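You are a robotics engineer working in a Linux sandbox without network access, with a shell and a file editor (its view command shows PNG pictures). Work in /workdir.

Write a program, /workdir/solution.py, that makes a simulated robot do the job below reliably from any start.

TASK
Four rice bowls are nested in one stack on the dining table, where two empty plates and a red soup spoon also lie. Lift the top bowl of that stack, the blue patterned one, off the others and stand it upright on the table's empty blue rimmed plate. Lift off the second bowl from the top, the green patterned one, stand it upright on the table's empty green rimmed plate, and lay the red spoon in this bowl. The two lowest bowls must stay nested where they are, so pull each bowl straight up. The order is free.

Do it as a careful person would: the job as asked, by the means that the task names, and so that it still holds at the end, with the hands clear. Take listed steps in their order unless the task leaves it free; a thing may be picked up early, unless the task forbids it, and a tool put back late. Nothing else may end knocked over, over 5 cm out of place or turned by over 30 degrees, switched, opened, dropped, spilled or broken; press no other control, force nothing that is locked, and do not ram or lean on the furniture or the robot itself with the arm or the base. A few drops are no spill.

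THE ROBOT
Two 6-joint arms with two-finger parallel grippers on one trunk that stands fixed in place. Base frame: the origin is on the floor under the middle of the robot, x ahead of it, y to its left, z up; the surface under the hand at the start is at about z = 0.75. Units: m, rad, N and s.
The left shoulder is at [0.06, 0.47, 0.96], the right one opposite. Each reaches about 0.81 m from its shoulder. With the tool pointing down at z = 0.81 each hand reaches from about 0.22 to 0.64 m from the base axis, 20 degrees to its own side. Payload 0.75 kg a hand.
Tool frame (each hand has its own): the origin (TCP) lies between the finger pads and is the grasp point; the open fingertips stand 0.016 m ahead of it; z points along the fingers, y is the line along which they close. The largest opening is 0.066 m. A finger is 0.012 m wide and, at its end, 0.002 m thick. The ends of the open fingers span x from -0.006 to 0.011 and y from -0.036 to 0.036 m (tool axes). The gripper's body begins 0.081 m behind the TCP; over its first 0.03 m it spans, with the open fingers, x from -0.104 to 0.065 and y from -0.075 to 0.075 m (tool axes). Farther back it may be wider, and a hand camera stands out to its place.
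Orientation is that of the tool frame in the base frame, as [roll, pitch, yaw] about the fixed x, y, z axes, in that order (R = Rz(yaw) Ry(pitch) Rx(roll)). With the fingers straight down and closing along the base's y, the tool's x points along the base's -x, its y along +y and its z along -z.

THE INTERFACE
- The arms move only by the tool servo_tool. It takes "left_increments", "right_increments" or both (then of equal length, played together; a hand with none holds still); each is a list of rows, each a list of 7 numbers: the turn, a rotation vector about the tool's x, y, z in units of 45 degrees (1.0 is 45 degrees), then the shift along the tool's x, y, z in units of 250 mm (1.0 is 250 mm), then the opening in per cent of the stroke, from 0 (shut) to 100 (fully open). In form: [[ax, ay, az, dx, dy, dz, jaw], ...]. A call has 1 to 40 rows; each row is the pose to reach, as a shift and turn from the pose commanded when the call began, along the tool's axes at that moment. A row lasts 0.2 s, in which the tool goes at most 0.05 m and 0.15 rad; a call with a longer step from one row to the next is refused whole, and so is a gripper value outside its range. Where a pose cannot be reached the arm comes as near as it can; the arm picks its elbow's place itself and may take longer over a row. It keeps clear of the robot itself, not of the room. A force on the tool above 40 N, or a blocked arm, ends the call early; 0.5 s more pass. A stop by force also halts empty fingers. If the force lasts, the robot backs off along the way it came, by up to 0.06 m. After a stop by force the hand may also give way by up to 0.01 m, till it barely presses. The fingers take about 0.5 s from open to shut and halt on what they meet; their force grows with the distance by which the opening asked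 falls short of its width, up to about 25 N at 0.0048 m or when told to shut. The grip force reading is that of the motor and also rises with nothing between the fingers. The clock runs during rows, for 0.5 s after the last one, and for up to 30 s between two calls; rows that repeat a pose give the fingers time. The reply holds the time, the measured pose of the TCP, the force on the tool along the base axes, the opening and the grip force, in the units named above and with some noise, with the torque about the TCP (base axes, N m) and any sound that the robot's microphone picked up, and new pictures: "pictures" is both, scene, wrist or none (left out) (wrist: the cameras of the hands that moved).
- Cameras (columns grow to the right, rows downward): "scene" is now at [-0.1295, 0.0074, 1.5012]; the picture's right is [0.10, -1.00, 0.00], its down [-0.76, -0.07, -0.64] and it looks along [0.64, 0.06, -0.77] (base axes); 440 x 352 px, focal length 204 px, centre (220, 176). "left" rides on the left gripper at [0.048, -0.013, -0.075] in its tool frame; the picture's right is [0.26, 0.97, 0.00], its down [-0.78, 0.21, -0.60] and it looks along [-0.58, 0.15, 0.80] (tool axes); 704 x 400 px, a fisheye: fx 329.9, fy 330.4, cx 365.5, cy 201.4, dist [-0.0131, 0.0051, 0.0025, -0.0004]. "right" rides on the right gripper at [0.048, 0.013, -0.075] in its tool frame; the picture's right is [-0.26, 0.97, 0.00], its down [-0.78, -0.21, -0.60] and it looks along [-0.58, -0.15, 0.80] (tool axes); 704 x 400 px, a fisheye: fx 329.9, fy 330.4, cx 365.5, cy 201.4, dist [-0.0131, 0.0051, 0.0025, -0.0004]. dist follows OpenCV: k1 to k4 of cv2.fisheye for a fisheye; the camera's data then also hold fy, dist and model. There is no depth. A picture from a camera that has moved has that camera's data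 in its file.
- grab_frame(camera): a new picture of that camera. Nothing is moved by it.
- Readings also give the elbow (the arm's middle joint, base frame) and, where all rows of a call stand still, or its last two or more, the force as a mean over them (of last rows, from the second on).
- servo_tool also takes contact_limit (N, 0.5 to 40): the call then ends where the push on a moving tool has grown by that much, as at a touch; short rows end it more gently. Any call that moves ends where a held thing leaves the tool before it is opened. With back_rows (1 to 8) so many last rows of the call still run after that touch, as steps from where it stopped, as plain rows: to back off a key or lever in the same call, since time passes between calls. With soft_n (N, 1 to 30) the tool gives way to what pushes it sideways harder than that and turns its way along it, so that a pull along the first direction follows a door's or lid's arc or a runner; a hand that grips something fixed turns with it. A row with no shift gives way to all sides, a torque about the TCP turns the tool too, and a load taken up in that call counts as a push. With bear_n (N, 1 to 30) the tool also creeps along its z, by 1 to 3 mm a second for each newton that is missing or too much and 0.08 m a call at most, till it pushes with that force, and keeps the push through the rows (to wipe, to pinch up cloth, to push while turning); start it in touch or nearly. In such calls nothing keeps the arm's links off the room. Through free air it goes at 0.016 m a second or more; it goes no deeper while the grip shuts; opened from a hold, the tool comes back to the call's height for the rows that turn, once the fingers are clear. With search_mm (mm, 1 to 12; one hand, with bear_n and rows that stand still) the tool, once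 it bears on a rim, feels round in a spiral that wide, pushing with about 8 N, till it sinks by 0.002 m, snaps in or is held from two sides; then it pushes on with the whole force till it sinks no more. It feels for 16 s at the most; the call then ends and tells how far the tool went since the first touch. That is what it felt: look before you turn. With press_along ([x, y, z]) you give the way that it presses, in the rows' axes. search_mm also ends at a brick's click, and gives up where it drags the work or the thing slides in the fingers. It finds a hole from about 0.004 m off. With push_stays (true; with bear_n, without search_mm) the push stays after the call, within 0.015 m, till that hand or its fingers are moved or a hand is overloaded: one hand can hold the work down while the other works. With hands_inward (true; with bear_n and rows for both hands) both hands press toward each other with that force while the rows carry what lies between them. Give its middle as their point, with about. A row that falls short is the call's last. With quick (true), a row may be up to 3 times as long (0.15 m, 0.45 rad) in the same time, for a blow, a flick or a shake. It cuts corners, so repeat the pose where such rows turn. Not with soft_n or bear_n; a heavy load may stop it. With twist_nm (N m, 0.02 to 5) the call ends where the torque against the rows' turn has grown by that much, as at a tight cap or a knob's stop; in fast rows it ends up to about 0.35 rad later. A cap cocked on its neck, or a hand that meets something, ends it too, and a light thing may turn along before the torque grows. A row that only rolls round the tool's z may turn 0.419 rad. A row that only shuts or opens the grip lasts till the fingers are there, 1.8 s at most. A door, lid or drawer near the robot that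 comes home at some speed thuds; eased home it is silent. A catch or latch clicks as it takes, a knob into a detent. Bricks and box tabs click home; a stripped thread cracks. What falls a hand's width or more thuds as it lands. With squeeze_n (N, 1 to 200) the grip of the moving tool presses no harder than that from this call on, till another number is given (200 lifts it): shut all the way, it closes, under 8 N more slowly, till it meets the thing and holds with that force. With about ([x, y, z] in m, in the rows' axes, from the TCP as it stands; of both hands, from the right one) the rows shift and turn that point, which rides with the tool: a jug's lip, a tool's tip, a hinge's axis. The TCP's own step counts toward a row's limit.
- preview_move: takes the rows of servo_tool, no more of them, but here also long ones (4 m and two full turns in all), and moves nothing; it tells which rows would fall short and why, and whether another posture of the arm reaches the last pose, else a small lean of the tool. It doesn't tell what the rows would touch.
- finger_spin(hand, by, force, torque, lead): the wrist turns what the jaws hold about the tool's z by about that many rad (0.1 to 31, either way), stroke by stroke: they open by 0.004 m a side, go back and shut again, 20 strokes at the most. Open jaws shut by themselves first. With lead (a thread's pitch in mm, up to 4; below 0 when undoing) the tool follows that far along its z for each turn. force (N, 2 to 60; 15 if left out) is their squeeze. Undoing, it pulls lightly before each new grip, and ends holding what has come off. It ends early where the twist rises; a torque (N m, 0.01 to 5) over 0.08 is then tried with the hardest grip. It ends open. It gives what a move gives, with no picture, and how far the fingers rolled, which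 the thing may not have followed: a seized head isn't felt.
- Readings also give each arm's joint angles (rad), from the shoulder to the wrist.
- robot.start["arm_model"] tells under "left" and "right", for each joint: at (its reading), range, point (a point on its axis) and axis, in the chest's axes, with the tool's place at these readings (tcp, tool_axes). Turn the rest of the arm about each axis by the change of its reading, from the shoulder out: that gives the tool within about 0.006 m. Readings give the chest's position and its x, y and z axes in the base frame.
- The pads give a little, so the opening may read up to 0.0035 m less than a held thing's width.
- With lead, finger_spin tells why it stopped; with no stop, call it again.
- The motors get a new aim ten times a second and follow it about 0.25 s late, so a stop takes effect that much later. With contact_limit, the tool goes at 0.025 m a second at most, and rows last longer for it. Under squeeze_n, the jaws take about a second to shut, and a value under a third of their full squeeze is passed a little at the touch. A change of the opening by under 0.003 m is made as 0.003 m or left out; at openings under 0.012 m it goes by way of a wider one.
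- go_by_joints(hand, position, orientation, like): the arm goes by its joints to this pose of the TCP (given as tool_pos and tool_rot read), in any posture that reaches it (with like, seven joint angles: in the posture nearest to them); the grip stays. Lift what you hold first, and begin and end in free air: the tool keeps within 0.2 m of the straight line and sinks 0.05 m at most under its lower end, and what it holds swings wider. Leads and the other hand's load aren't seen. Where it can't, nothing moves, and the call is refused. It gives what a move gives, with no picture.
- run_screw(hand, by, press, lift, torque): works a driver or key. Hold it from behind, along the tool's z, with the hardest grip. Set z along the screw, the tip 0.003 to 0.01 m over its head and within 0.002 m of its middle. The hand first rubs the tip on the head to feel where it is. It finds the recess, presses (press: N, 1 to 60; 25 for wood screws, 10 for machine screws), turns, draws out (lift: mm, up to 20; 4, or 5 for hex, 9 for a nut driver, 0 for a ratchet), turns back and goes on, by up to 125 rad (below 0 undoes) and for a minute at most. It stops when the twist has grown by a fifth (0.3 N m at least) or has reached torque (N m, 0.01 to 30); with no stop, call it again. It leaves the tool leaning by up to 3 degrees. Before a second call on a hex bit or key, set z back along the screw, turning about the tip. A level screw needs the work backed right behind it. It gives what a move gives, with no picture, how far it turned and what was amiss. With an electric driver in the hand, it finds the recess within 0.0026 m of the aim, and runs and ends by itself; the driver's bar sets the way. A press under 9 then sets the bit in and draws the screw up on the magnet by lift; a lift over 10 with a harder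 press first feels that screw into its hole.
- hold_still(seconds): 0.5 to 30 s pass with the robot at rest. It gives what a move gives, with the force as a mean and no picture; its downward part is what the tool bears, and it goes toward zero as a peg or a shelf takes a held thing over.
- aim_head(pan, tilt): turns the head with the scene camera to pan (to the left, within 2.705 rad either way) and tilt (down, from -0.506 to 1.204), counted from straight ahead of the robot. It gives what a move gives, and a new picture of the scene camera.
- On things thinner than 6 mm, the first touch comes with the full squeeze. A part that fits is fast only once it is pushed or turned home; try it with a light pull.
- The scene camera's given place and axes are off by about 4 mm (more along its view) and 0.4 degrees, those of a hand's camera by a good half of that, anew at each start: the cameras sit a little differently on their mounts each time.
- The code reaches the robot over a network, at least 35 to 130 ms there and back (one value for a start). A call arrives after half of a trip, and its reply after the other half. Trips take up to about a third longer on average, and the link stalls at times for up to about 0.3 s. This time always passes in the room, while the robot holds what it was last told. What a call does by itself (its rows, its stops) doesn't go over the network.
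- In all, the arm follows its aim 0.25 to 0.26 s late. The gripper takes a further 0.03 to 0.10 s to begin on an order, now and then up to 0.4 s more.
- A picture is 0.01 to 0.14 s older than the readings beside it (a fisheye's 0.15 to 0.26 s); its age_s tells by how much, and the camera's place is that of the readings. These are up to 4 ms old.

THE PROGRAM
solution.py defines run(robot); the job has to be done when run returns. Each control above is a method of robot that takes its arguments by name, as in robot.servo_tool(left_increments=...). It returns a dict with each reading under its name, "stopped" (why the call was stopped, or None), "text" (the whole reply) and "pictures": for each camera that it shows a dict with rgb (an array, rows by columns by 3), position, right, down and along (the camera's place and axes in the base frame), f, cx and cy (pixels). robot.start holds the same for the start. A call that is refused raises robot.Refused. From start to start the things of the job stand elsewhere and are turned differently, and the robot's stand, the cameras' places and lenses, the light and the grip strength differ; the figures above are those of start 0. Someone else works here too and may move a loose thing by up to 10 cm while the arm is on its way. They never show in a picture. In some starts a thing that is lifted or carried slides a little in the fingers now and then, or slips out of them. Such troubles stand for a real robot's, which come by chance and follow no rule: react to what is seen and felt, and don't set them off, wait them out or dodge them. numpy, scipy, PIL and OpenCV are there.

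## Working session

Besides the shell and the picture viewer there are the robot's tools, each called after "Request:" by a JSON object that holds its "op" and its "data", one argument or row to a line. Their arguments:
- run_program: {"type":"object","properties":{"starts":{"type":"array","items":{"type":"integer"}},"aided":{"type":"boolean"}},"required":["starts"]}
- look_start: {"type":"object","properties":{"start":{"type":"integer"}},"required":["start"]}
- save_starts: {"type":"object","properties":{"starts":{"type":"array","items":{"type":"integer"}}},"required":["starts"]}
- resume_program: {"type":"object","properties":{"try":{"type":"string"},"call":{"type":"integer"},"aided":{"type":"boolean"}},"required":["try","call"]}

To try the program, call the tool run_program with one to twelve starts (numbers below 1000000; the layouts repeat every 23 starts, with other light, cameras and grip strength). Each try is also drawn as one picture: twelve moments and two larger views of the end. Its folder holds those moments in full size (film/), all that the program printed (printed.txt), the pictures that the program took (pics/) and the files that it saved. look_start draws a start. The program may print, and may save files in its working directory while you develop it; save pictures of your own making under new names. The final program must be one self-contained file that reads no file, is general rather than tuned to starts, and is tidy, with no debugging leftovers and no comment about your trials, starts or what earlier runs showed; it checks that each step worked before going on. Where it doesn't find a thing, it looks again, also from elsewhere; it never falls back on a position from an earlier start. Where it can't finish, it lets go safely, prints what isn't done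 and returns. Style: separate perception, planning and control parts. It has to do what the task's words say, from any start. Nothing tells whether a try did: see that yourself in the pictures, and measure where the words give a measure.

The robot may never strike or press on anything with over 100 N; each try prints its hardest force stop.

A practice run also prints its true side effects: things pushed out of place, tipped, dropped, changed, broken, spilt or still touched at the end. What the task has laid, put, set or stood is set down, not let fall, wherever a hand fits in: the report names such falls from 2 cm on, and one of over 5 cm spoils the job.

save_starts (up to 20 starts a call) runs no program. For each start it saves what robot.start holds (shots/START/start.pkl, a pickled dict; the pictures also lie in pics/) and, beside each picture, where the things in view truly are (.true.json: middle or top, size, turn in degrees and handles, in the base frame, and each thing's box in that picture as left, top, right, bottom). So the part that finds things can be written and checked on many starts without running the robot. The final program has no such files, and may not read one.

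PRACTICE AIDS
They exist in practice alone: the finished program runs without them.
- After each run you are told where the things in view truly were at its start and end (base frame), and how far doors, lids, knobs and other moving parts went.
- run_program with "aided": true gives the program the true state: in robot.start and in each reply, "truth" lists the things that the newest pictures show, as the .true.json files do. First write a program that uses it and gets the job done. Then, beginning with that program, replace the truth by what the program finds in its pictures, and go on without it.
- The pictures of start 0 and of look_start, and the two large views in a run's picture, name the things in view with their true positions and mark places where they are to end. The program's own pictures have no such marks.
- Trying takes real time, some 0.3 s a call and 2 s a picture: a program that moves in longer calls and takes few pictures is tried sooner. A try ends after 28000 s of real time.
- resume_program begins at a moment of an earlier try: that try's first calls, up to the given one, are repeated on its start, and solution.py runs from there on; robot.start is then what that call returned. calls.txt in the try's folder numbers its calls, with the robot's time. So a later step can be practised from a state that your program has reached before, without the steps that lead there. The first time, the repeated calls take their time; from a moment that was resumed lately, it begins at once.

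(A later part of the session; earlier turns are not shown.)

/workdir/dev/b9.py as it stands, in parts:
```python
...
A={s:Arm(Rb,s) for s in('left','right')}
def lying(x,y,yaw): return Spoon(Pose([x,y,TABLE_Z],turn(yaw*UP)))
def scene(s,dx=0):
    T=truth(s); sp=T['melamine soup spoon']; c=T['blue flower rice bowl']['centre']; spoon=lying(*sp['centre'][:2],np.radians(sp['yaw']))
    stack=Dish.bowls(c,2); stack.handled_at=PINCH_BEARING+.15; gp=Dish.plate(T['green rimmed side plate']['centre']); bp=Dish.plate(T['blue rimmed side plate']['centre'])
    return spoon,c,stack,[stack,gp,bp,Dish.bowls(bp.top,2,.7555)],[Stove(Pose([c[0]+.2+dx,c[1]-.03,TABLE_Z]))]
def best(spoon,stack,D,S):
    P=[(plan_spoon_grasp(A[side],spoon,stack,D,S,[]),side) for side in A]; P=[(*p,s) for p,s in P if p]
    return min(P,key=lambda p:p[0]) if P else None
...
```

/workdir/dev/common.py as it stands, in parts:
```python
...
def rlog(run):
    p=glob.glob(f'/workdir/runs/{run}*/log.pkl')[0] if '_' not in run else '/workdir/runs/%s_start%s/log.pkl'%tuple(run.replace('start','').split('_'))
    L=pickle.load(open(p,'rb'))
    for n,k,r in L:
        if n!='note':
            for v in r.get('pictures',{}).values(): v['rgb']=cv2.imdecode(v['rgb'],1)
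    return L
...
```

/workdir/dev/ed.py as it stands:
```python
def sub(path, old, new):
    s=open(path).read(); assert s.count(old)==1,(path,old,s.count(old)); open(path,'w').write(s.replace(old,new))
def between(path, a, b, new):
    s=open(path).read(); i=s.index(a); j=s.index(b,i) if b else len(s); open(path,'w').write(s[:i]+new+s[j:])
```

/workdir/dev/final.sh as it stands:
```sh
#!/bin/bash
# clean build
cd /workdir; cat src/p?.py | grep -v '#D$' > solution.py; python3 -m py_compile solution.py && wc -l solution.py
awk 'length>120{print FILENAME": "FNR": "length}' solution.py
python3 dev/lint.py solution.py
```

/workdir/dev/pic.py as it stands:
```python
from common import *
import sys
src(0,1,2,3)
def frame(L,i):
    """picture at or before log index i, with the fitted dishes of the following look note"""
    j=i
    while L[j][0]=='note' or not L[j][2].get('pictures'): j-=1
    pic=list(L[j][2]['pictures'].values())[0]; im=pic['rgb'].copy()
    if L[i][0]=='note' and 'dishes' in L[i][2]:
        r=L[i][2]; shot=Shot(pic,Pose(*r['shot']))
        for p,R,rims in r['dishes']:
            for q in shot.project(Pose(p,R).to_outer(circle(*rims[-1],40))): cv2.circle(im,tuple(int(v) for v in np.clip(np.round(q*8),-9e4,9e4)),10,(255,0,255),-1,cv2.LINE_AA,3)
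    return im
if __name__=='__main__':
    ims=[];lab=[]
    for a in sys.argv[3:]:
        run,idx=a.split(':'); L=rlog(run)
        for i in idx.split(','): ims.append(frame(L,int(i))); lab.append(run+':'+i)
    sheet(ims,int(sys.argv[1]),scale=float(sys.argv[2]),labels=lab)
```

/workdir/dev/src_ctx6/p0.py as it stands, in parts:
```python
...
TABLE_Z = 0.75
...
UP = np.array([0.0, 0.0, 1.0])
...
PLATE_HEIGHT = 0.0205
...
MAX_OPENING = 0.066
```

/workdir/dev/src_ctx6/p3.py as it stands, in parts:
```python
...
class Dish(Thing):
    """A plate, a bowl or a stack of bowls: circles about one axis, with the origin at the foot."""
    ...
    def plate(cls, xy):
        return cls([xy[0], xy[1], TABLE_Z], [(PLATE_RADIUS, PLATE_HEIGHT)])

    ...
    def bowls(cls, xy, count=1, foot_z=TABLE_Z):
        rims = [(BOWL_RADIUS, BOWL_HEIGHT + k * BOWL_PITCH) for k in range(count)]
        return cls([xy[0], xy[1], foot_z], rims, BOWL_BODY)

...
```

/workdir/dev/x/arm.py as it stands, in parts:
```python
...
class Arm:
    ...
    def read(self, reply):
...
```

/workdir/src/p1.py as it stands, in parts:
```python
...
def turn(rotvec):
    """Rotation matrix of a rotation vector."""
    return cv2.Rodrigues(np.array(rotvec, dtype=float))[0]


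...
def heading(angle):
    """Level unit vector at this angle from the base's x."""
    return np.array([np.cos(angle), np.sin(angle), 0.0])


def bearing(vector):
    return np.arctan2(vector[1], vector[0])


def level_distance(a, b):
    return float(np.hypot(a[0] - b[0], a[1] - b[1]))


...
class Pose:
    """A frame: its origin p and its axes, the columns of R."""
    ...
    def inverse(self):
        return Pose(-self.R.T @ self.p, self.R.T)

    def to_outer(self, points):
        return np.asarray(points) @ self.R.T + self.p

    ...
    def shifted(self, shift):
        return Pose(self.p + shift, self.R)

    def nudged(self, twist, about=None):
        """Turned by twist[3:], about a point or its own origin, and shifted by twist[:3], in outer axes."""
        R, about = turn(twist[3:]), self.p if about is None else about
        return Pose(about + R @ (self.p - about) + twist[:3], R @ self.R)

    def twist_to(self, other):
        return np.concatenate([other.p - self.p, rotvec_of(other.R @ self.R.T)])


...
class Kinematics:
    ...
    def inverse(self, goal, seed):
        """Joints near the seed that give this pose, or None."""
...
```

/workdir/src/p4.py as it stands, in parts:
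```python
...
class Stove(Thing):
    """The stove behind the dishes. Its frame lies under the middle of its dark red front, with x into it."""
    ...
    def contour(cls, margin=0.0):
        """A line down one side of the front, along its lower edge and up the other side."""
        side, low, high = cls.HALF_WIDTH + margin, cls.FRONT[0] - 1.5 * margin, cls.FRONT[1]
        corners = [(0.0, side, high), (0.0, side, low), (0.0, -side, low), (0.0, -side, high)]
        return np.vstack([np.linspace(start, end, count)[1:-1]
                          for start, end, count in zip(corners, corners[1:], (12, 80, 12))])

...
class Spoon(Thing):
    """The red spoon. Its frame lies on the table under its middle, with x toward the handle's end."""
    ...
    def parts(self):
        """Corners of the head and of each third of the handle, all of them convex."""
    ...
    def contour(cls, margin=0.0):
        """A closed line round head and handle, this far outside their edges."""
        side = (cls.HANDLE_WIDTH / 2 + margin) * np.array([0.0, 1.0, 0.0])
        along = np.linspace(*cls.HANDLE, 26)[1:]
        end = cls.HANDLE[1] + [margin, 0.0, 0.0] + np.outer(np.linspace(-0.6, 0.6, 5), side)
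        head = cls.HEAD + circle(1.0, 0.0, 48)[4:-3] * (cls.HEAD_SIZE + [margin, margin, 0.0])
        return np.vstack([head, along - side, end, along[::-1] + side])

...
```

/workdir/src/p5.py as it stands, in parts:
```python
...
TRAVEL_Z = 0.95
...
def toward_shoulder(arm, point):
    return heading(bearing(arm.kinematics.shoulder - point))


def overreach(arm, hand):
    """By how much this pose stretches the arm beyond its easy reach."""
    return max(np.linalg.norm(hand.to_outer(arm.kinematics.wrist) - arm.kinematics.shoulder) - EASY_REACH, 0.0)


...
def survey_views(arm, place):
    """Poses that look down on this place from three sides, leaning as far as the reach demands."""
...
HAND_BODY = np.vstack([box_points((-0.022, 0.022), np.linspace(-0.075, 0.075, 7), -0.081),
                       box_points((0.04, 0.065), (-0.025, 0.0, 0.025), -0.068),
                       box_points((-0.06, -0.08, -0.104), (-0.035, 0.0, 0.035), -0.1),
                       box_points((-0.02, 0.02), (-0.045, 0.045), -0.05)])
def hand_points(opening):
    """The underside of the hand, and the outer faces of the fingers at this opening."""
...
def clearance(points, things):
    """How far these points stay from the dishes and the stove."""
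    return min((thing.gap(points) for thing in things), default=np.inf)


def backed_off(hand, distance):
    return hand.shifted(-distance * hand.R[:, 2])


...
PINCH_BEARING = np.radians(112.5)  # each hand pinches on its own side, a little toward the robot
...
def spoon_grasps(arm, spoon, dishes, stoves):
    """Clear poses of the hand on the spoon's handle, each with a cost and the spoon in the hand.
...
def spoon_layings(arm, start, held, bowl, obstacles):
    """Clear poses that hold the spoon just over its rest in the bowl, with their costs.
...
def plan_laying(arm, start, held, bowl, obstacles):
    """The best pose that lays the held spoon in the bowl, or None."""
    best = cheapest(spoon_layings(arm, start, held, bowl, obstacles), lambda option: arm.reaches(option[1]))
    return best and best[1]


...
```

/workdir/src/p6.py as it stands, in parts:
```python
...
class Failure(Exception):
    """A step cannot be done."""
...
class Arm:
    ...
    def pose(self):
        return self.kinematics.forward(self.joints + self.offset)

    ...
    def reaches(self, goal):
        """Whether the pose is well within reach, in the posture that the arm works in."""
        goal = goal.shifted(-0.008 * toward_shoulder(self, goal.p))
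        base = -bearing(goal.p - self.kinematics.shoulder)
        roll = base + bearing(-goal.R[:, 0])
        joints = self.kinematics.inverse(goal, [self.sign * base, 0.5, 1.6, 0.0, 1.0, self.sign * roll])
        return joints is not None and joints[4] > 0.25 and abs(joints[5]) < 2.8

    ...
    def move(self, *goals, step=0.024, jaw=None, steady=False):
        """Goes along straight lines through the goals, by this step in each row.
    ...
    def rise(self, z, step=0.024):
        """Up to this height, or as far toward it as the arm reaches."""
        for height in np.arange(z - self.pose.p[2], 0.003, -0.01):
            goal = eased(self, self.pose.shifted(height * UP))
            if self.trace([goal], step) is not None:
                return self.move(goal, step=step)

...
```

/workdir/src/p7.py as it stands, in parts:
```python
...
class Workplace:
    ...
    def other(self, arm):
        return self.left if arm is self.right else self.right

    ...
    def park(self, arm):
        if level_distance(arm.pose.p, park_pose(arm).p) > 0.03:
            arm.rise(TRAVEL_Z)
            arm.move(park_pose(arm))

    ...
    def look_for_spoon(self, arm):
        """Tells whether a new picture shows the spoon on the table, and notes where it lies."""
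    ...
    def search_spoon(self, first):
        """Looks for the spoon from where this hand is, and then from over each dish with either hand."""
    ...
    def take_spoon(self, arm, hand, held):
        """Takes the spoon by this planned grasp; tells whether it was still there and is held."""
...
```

```bash
cd /workdir/dev; cat > b11.py <<'E'
from b9 import *
def logged(run,i_look,spoon,stove):
    L=rlog(run); r=L[i_look][2]
    D=[]
    for p,R,rims in r['dishes']:
        d=Dish.plate(p) if len(rims)==1 and abs(rims[0][1]-PLATE_HEIGHT)<.005 else Dish.bowls(p,len(rims),p[2])
        d.pose=Pose(p,R); D.append(d)
    return D
if __name__=='__main__':
    L=rlog('038_42'); print(L[90][2]['dishes'][0], L[90][2]['pos'])
E
OMP_NUM_THREADS=1 python3 b11.py; sed -n 1,140p ../src/p3.py
```

```text
(array([0.4, 0. , 0.8]), array([[1., 0., 0.],
       [0., 1., 0.],
       [0., 0., 1.]]), [(0.0567, 0.0567), (0.0567, 0.0673)]) [array([0.4, 0. , 0.8]), array([ 0.4, -0.1,  0.8]), array([0.4, 0.2, 0.8]), array([ 0.4, -0.1,  0.8])]


# ======================================================================================
# Perception: plates and bowls
# ======================================================================================

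# How far edges are sought in each round of a fit, in pixels.
SCENE_REACHES = (4, 2.5, 2)
NEAR_REACHES = (14, 7, 3)
WIDE_REACHES = (30, 18, 9, 4, 3)


def outward_normals(pixels):
    """Unit normals of a closed outline."""
    along = unit(np.roll(pixels, -1, axis=0) - np.roll(pixels, 1, axis=0))
    normals = np.column_stack([along[:, 1], -along[:, 0]])
    return normals * np.sign(np.sum(normals * (pixels - pixels.mean(axis=0))))


class Thing:
    """Something on the table, with a pose and an outline that can be fitted to pictures."""

    def __init__(self, pose):
        self.pose = pose

    def at(self, pose):
        twin = copy.copy(self)
        twin.pose = pose
        return twin

    def in_view(self, shot, local, dishes):
        """The pixels of these points of the thing, and which of them are in view."""
        points = self.pose.to_outer(local)
        pixels = shot.project(points)
        free = shot.sees(pixels)
        for dish in dishes:
            free &= ~dish.covers(shot.camera.p, points, 0.001)
        return pixels, free


class Dish(Thing):
    """A plate, a bowl or a stack of bowls: circles about one axis, with the origin at the foot."""

    doubt = np.array([0.003, 0.003, 0.0, 0.0, 0.0, 0.0])  # of the shifts along x, y, z and the turns about them

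    def __init__(self, foot, rims, body=()):
        super().__init__(Pose(foot))
        self.rims, self.body = list(rims), list(body)
        self.under = None  # the plate that it stands on
        self.handled_at = None  # the bearing of the part of the rim that has to stay free for a hand

    @classmethod
    def plate(cls, xy):
        return cls([xy[0], xy[1], TABLE_Z], [(PLATE_RADIUS, PLATE_HEIGHT)])

    @classmethod
    def bowls(cls, xy, count=1, foot_z=TABLE_Z):
        rims = [(BOWL_RADIUS, BOWL_HEIGHT + k * BOWL_PITCH) for k in range(count)]
        return cls([xy[0], xy[1], foot_z], rims, BOWL_BODY)

    @property
    def radius(self):
        return self.rims[-1][0]

    @property
    def top(self):
        return self.pose.to_outer([0.0, 0.0, self.rims[-1][1]])

    @property
    def tilt(self):
        return float(np.arccos(min(self.pose.R[2, 2], 1.0)))

    def recount(self, change):
        """One bowl more or fewer in this stack."""
        self.rims = Dish.bowls((0, 0), len(self.rims) + change).rims

    def covers(self, eye, points, margin, but=None):
        """Whether the lines of sight from the eye through these points pass through the dish."""
        eye, points = self.pose.to_inner(eye), self.pose.to_inner(points)
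        rays = points - eye
        covered = np.zeros(len(points), bool)
        for ring in self.rims + self.body:
            if ring != but:
                travel = (ring[1] - eye[2]) / np.minimum(rays[:, 2:], -1e-6)
                covered |= np.linalg.norm(eye[:2] + rays[:, :2] * travel, axis=1) < ring[0] + margin
        return covered

    def gap(self, points):
        """How far these points stay from the dish."""
        radii, heights = np.array(sorted(self.rims + self.body, key=lambda ring: ring[1])).T
        local = self.pose.to_inner(points)
        beside = np.hypot(local[:, 0], local[:, 1]) - np.interp(local[:, 2] + 0.01, heights, radii)
        return np.maximum(beside, local[:, 2] - heights[-1]).min()

    def outline(self, shot, others):
        """The rim points that stand out against the table, with their pixels and outward normals."""
        parts = []
        for rim in self.rims:
            local = circle(*rim, 180)
            points = self.pose.to_outer(local)
            pixels = shot.project(points)
            normals = outward_normals(pixels)
            free = shot.sees(pixels) & ~self.covers(shot.camera.p, points, 0.0, but=rim)
            for other in others:
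                free &= ~other.covers(shot.camera.p, points, 0.003)
            behind = shot.colours(pixels + 5 * normals)
            free &= (behind[:, 0] > behind[:, 2]) | (behind.min(axis=1) > 120)
            parts.append((local[free], pixels[free], normals[free]))
        return [np.vstack(part) for part in zip(*parts)]

    @staticmethod
    def contrast(shot):
        return shot.paleness


class Sighting:
    """Things and camera, moved within their doubts till the outlines fit one picture.

    camera_at maps six numbers of unit doubt to the camera's pose; guesses are level shifts to
    begin with for some of the things; screens are dishes that only hide what is behind them.
    """

    def __init__(self, shot, things, camera_at, reaches, guesses=None, screens=()):
        shot = copy.copy(shot)
        twists = np.array([np.pad((guesses or {}).get(thing, (0.0, 0.0)), (0, 4)) for thing in things])
        doubts = np.maximum([thing.doubt for thing in things], np.abs(twists))
        free = doubts > 0
        x = np.concatenate([np.zeros(7), twists[free]])
        sigma = np.concatenate([np.ones(6), [0.4], doubts[free]])

        def poses(x):
            twists[free] = x[7:]
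            return [thing.pose.nudged(twist, about=thing.top) for thing, twist in zip(things, twists)]

        def gaps(x):
            camera = camera_at(x[:6])
            return [np.sum((shot.project(pose.to_outer(local), camera) - edges) * normals, axis=1) + x[6]
                    for pose, (local, edges, normals) in zip(poses(x), matches)]

        for reach in reaches:
```

```bash
cd /workdir/dev; python3 pic.py 2 0.9 038_42:89,131 038_38:228,232
```

```text
(no output)
```

View /workdir/dev/v.png

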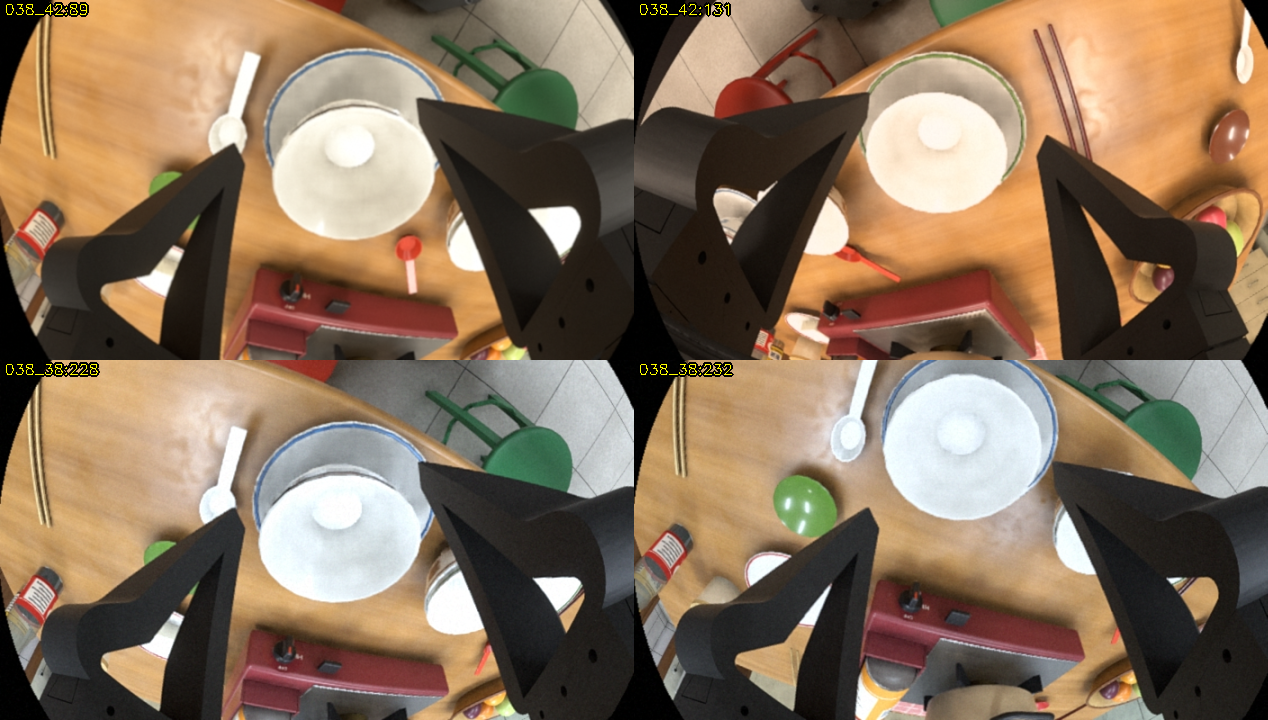

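```bash
cd /workdir/dev; python3 pic.py 2 0.9 038_38:237,316; cat > b11.py <<'E'
from b9 import *
np.set_printoptions(precision=3,suppress=True)
def logged(run,i_look):
    L=rlog(run); r=L[i_look][2]
    D=[]
    for p,R,rims in r['dishes']:
        d=Dish.plate(p) if rims[0][0]>.07 else Dish.bowls(p,len(rims),p[2])
        d.pose=Pose(p,R); D.append(d)
    return D
if __name__=='__main__':
    D=logged('038_42',90); print([d.top for d in D])
    spoon=lying(.5461,.0068,np.radians(40)); S=[Stove(Pose([.6199,-.0103,.75]))]
    D[0].handled_at=PINCH_BEARING+.15
    for side in A:
        arm=A[side]; G=sorted(spoon_grasps(arm,spoon,D,S),key=lambda o:o[0]); print(side,len(G))
        for c,h,held in G[:14]:
            P=h.to_outer(hand_points(.032))
            print('  c%.2f lean%.0f'%(c,np.degrees(np.arccos(-h.R[2,2]))),'over %.0f'%(1e3*overreach(arm,h)),arm.reaches(h),arm.reaches(backed_off(h,.1)),plan_laying(arm,h,held,D[0],D+S) is not None,'gap %.0f %.0f'%(1e3*clearance(P,D),1e3*clearance(P,S)))
E
OMP_NUM_THREADS=1 python3 b11.py
```

```text
[array([0.419, 0.018, 0.817]), array([ 0.419, -0.142,  0.77 ]), array([0.408, 0.185, 0.77 ]), array([ 0.424, -0.149,  0.823])]
left 146
  c2.33 lean17 over 57 False True True gap 17 18
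  c2.40 lean17 over 54 False True True gap 23 14
  c2.48 lean17 over 63 False False True gap 14 21
  c2.51 lean17 over 57 False True True gap 16 12
  c2.57 lean17 over 55 False True True gap 10 17
  c2.60 lean17 over 56 False True True gap 17 19
  c2.68 lean17 over 54 False True True gap 22 15
  c2.75 lean17 over 62 False False True gap 15 22
  c2.80 lean17 over 56 False True True gap 9 12
  c2.88 lean17 over 56 False True True gap 29 9
  c2.89 lean17 over 58 False True True gap 7 21
  c2.91 lean23 over 46 False True True gap 5 30
  c2.91 lean17 over 73 False False True gap 13 22
  c2.96 lean17 over 64 False False True gap 8 24
right 225
  c0.95 lean34 over 21 True True False gap 16 14
  c1.11 lean40 over 6 True True False gap 16 15
  c1.18 lean34 over 22 True True False gap 10 10
  c1.21 lean34 over 18 True True False gap 10 12
  c1.44 lean40 over 21 True True False gap 22 12
  c1.46 lean40 over 7 True True False gap 5 17
  c1.50 lean29 over 35 False True True gap 7 19
  c1.57 lean40 over 2 True True False gap 4 22
  c1.90 lean34 over 35 False True False gap 11 9
  c1.92 lean29 over 39 False True True gap 6 14
  c1.98 lean29 over 38 False True True gap 7 26
  c2.02 lean23 over 56 False True True gap 14 18
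  c2.14 lean23 over 54 False True True gap 14 8
  c2.15 lean29 over 39 False True True gap 16 3
```

View /workdir/dev/v.png

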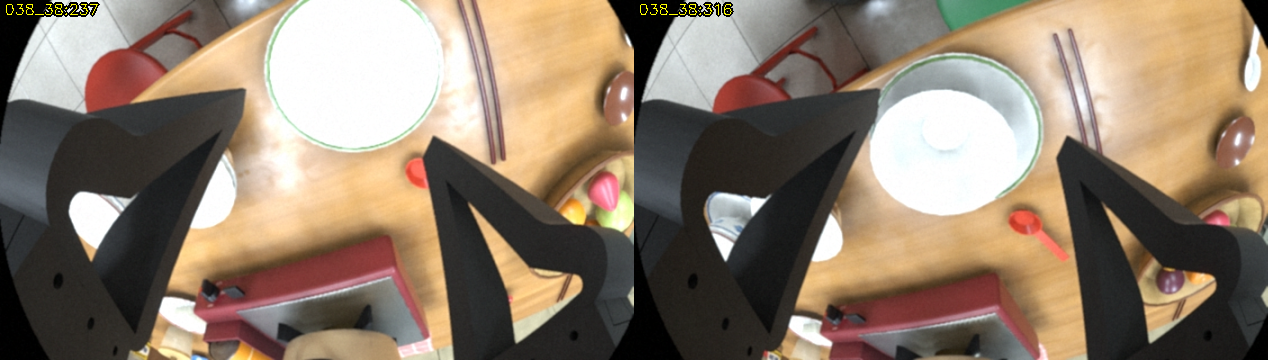

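```bash
cd /workdir/dev; cat > b12.py <<'E'
from b11 import *
D=logged('038_42',90)
spoon=lying(.5461,.0068,np.radians(40)); S=[Stove(Pose([.6199,-.0103,.75]))]
arm=A['right']; G=sorted(spoon_grasps(arm,spoon,D,S),key=lambda o:o[0]); bowl=D[0]
for c,h,held in G[:2]:
  for steeper in (0,-.18):
    dipped = turn([0.0, -steeper - held.DIP, 0.0])
    points = np.vstack(held.parts()) @ dipped.T
    heel = points[points[:, 2] < points[:, 2].min() + 0.001].mean(axis=0)
    rest = np.array([-0.014, 0.0, -0.042 - 0.084 * min(steeper, 0.0)])
    o=[]
    for yaw in np.radians(np.arange(-60,136,15)):
        hand = Pose(bowl.top, turn(yaw * UP)) @ Pose(rest - heel, dipped) @ held.pose.inverse()
        body=hand.to_outer(HAND_BODY)
        o.append('%d:%s%.0f/%.0f'%(round(np.degrees(yaw)),'R' if arm.reaches(hand) else '-',1e3*clearance(body,D+S),1e3*clearance(hand.to_outer(hand_points(.011)[len(HAND_BODY):]),D[1:])))
    print('lean %.0f'%np.degrees(np.arccos(-hand.R[2,2])),'z %.3f'%body[:,2].min(),*o)
E
OMP_NUM_THREADS=1 python3 b12.py
```

```text
lean 55 z 0.795 -60:-2/47 -45:-2/50 -30:R2/53 -15:R2/53 0:R2/48 15:R2/44 30:-2/44 45:-2/48 60:R2/54 75:R2/52 90:R2/52 105:R2/51 120:-2/52 135:-2/53
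lean 45 z 0.819 -60:-9/44 -45:-9/50 -30:R9/54 -15:R9/55 0:R9/55 15:R9/57 30:-9/57 45:-9/57 60:R9/51 75:R9/47 90:R9/47 105:R9/47 120:-9/49 135:-9/54
lean 61 z 0.785 -60:-1/47 -45:-1/50 -30:R1/53 -15:R1/54 0:R1/47 15:R1/44 30:-1/44 45:-1/47 60:R1/53 75:R1/52 90:R1/52 105:R1/51 120:-1/52 135:-1/52
lean 51 z 0.809 -60:-8/44 -45:-8/50 -30:R8/53 -15:R8/52 0:R8/52 15:R8/52 30:-8/52 45:-8/52 60:R8/51 75:R8/47 90:R8/48 105:R8/47 120:-8/49 135:-8/53
```

```bash
cd /workdir; python3 - <<'E'
exec(open('dev/ed.py').read())
between('src/p5.py','def spoon_layings(','def plan_laying(','''def spoon_layings(arm, start, held, bowl, obstacles):
    """Clear poses that hold the spoon just over its rest in the bowl, with their costs.

    The handle is kept away from the part of the rim by which the bowl is still to be lifted.
    The spoon may go in flatter if the hand needs the room, and steeper if it hangs from the fingers.
    """
    for steeper, penalty in ((0.0, 0.0), (-0.18, 0.54), (-0.3, 2.5), (0.35, 0.8), (0.7, 1.1), (1.05, 1.4)):
        dipped = turn([0.0, -steeper - held.DIP, 0.0])
        points = np.vstack(held.parts()) @ dipped.T
        heel = points[points[:, 2] < points[:, 2].min() + 0.001].mean(axis=0)
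        rest = np.array([-0.014, 0.0, -0.042 - 0.084 * min(steeper, 0.0)])
        for yaw in np.arange(0, 2 * np.pi, np.pi / 12):
            if bowl.handled_at is not None and np.cos(yaw - bowl.handled_at) > np.cos(1.1):
                continue
            hand = Pose(bowl.top, turn(yaw * UP)) @ Pose(rest - heel, dipped) @ held.pose.inverse()
            body = hand.to_outer(HAND_BODY)
            gap = min(clearance(body, obstacles), body[:, 2].min() - TABLE_Z - 0.02)
            if gap > 0.004:
                swing = np.linalg.norm(start.twist_to(hand)[3:])
                away = max(hand.R[:, 2] @ toward_shoulder(arm, bowl.top), 0.0)
                lean = max(np.arccos(-hand.R[2, 2]) - 0.6, 0.0)
                yield penalty + 0.15 * swing ** 2 + 2 * away + 4 * lean ** 2 + (max(0.014 - gap, 0) / 0.006) ** 2, hand


''')
E
cd dev; cat > b13.py <<'E'
from b9 import *
import sys
rng=np.random.default_rng(int(sys.argv[1])); mode=sys.argv[2]; N=int(sys.argv[3]); bad=0;n=0
for k in range(N):
  for s in range(23):
    spoon,c,stack,D,S=scene(s)
    true_stove=S[0]
    sh=np.r_[rng.normal([-.005,-.003],.003),0]; stack.pose=stack.pose.shifted(sh)
    if mode=='moved':
        for _ in range(200):
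            d=rng.uniform(.05,.1)*heading(rng.uniform(0,6.3)); m=Spoon(spoon.pose.nudged(np.r_[d,0,0,0]))
            P=m.pose.to_outer(m.contour())
            if clearance(P+[0,0,.04],[x for x in D if x.body])>.004 and min(level_distance(p,x.top)-x.radius for p in P for x in D)>.004 and clearance(P,S)>.006 and P[:,0].min()>.29 and np.linalg.norm(m.pose.p[:2])<.67: break
        spoon=m
    spoon=Spoon(spoon.pose.nudged(np.r_[rng.normal(0,.003,2),0,0,0,rng.normal(0,.02)]))
    S=[Stove(true_stove.pose.shifted(np.r_[rng.normal([-.003,.0],[.006,.008]),0]))]
    b=best(spoon,stack,D,S); n+=1
    if not b:
        bad+=1
        # second chance: green bowl on its plate
        g=Dish.bowls(D[1].top,1,.7555); one=Dish.bowls(stack.top,1)
        b2=best(spoon,g,[one,D[1],D[2],D[3],g],S)
        print(s,np.round(spoon.pose.p[:2],3).tolist(),round(np.degrees(bearing(spoon.pose.R[:,0]))),'stack',c[:2],'second' if b2 else 'NONE',flush=True)
print(bad,n)
E
(OMP_NUM_THREADS=1 timeout 560 python3 b13.py 0 noise 6 > a.out & OMP_NUM_THREADS=1 timeout 560 python3 b13.py 1 moved 5 > b.out; wait); cat a.out; echo; cat b.out
```

```text
0 138

1 [0.559, -0.012] 175 stack [0.47, 0.06] NONE
13 [0.638, 0.041] 84 stack [0.47, 0.06] NONE
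2 115
```

```bash
cd /workdir; python3 - <<'E'
exec(open('dev/ed.py').read())
between('src/p7.py','    def search_spoon(','    def take_spoon(','''    def search_spoon(self, first):
        """Looks for the spoon from where this hand is, and then from several sides with either hand."""
        if self.look_for_spoon(first):
            return
        middle = np.mean([dish.top for dish in self.dishes], axis=0)
        for aside, arm in itertools.product((0.08, 0.0, 0.18), (self.other(first), first)):
            self.park(self.other(arm))
            for view in survey_views(arm, middle + [0.04, aside * arm.sign, 0.0]):
                arm.rise(TRAVEL_Z)
                arm.move(view, jaw=MAX_OPENING)
                if self.look_for_spoon(arm):
                    return
        raise Failure("the red spoon is not to be seen")

''')
E
cd dev; cat > b14.py <<'E'
from b9 import *
for x in (.37,.42,.47):
  for y in (.01,.06):
    print(x,y,[[len(list(survey_views(A[s],np.array([x+.04,y+a*A[s].sign,0])))) for s in A] for a in (.08,0,.18)])
E
OMP_NUM_THREADS=1 python3 b14.py; cd ..; dev/final.sh; dev/mk.sh
```

```text
0.37 0.01 [[3, 3], [3, 3], [3, 3]]
0.37 0.06 [[3, 3], [3, 3], [3, 3]]
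0.42 0.01 [[3, 3], [3, 3], [3, 3]]
0.42 0.06 [[3, 3], [3, 3], [3, 3]]
0.47 0.01 [[3, 3], [3, 3], [3, 3]]
0.47 0.06 [[3, 3], [3, 3], [3, 3]]
1904 solution.py
1959 solution.py
```

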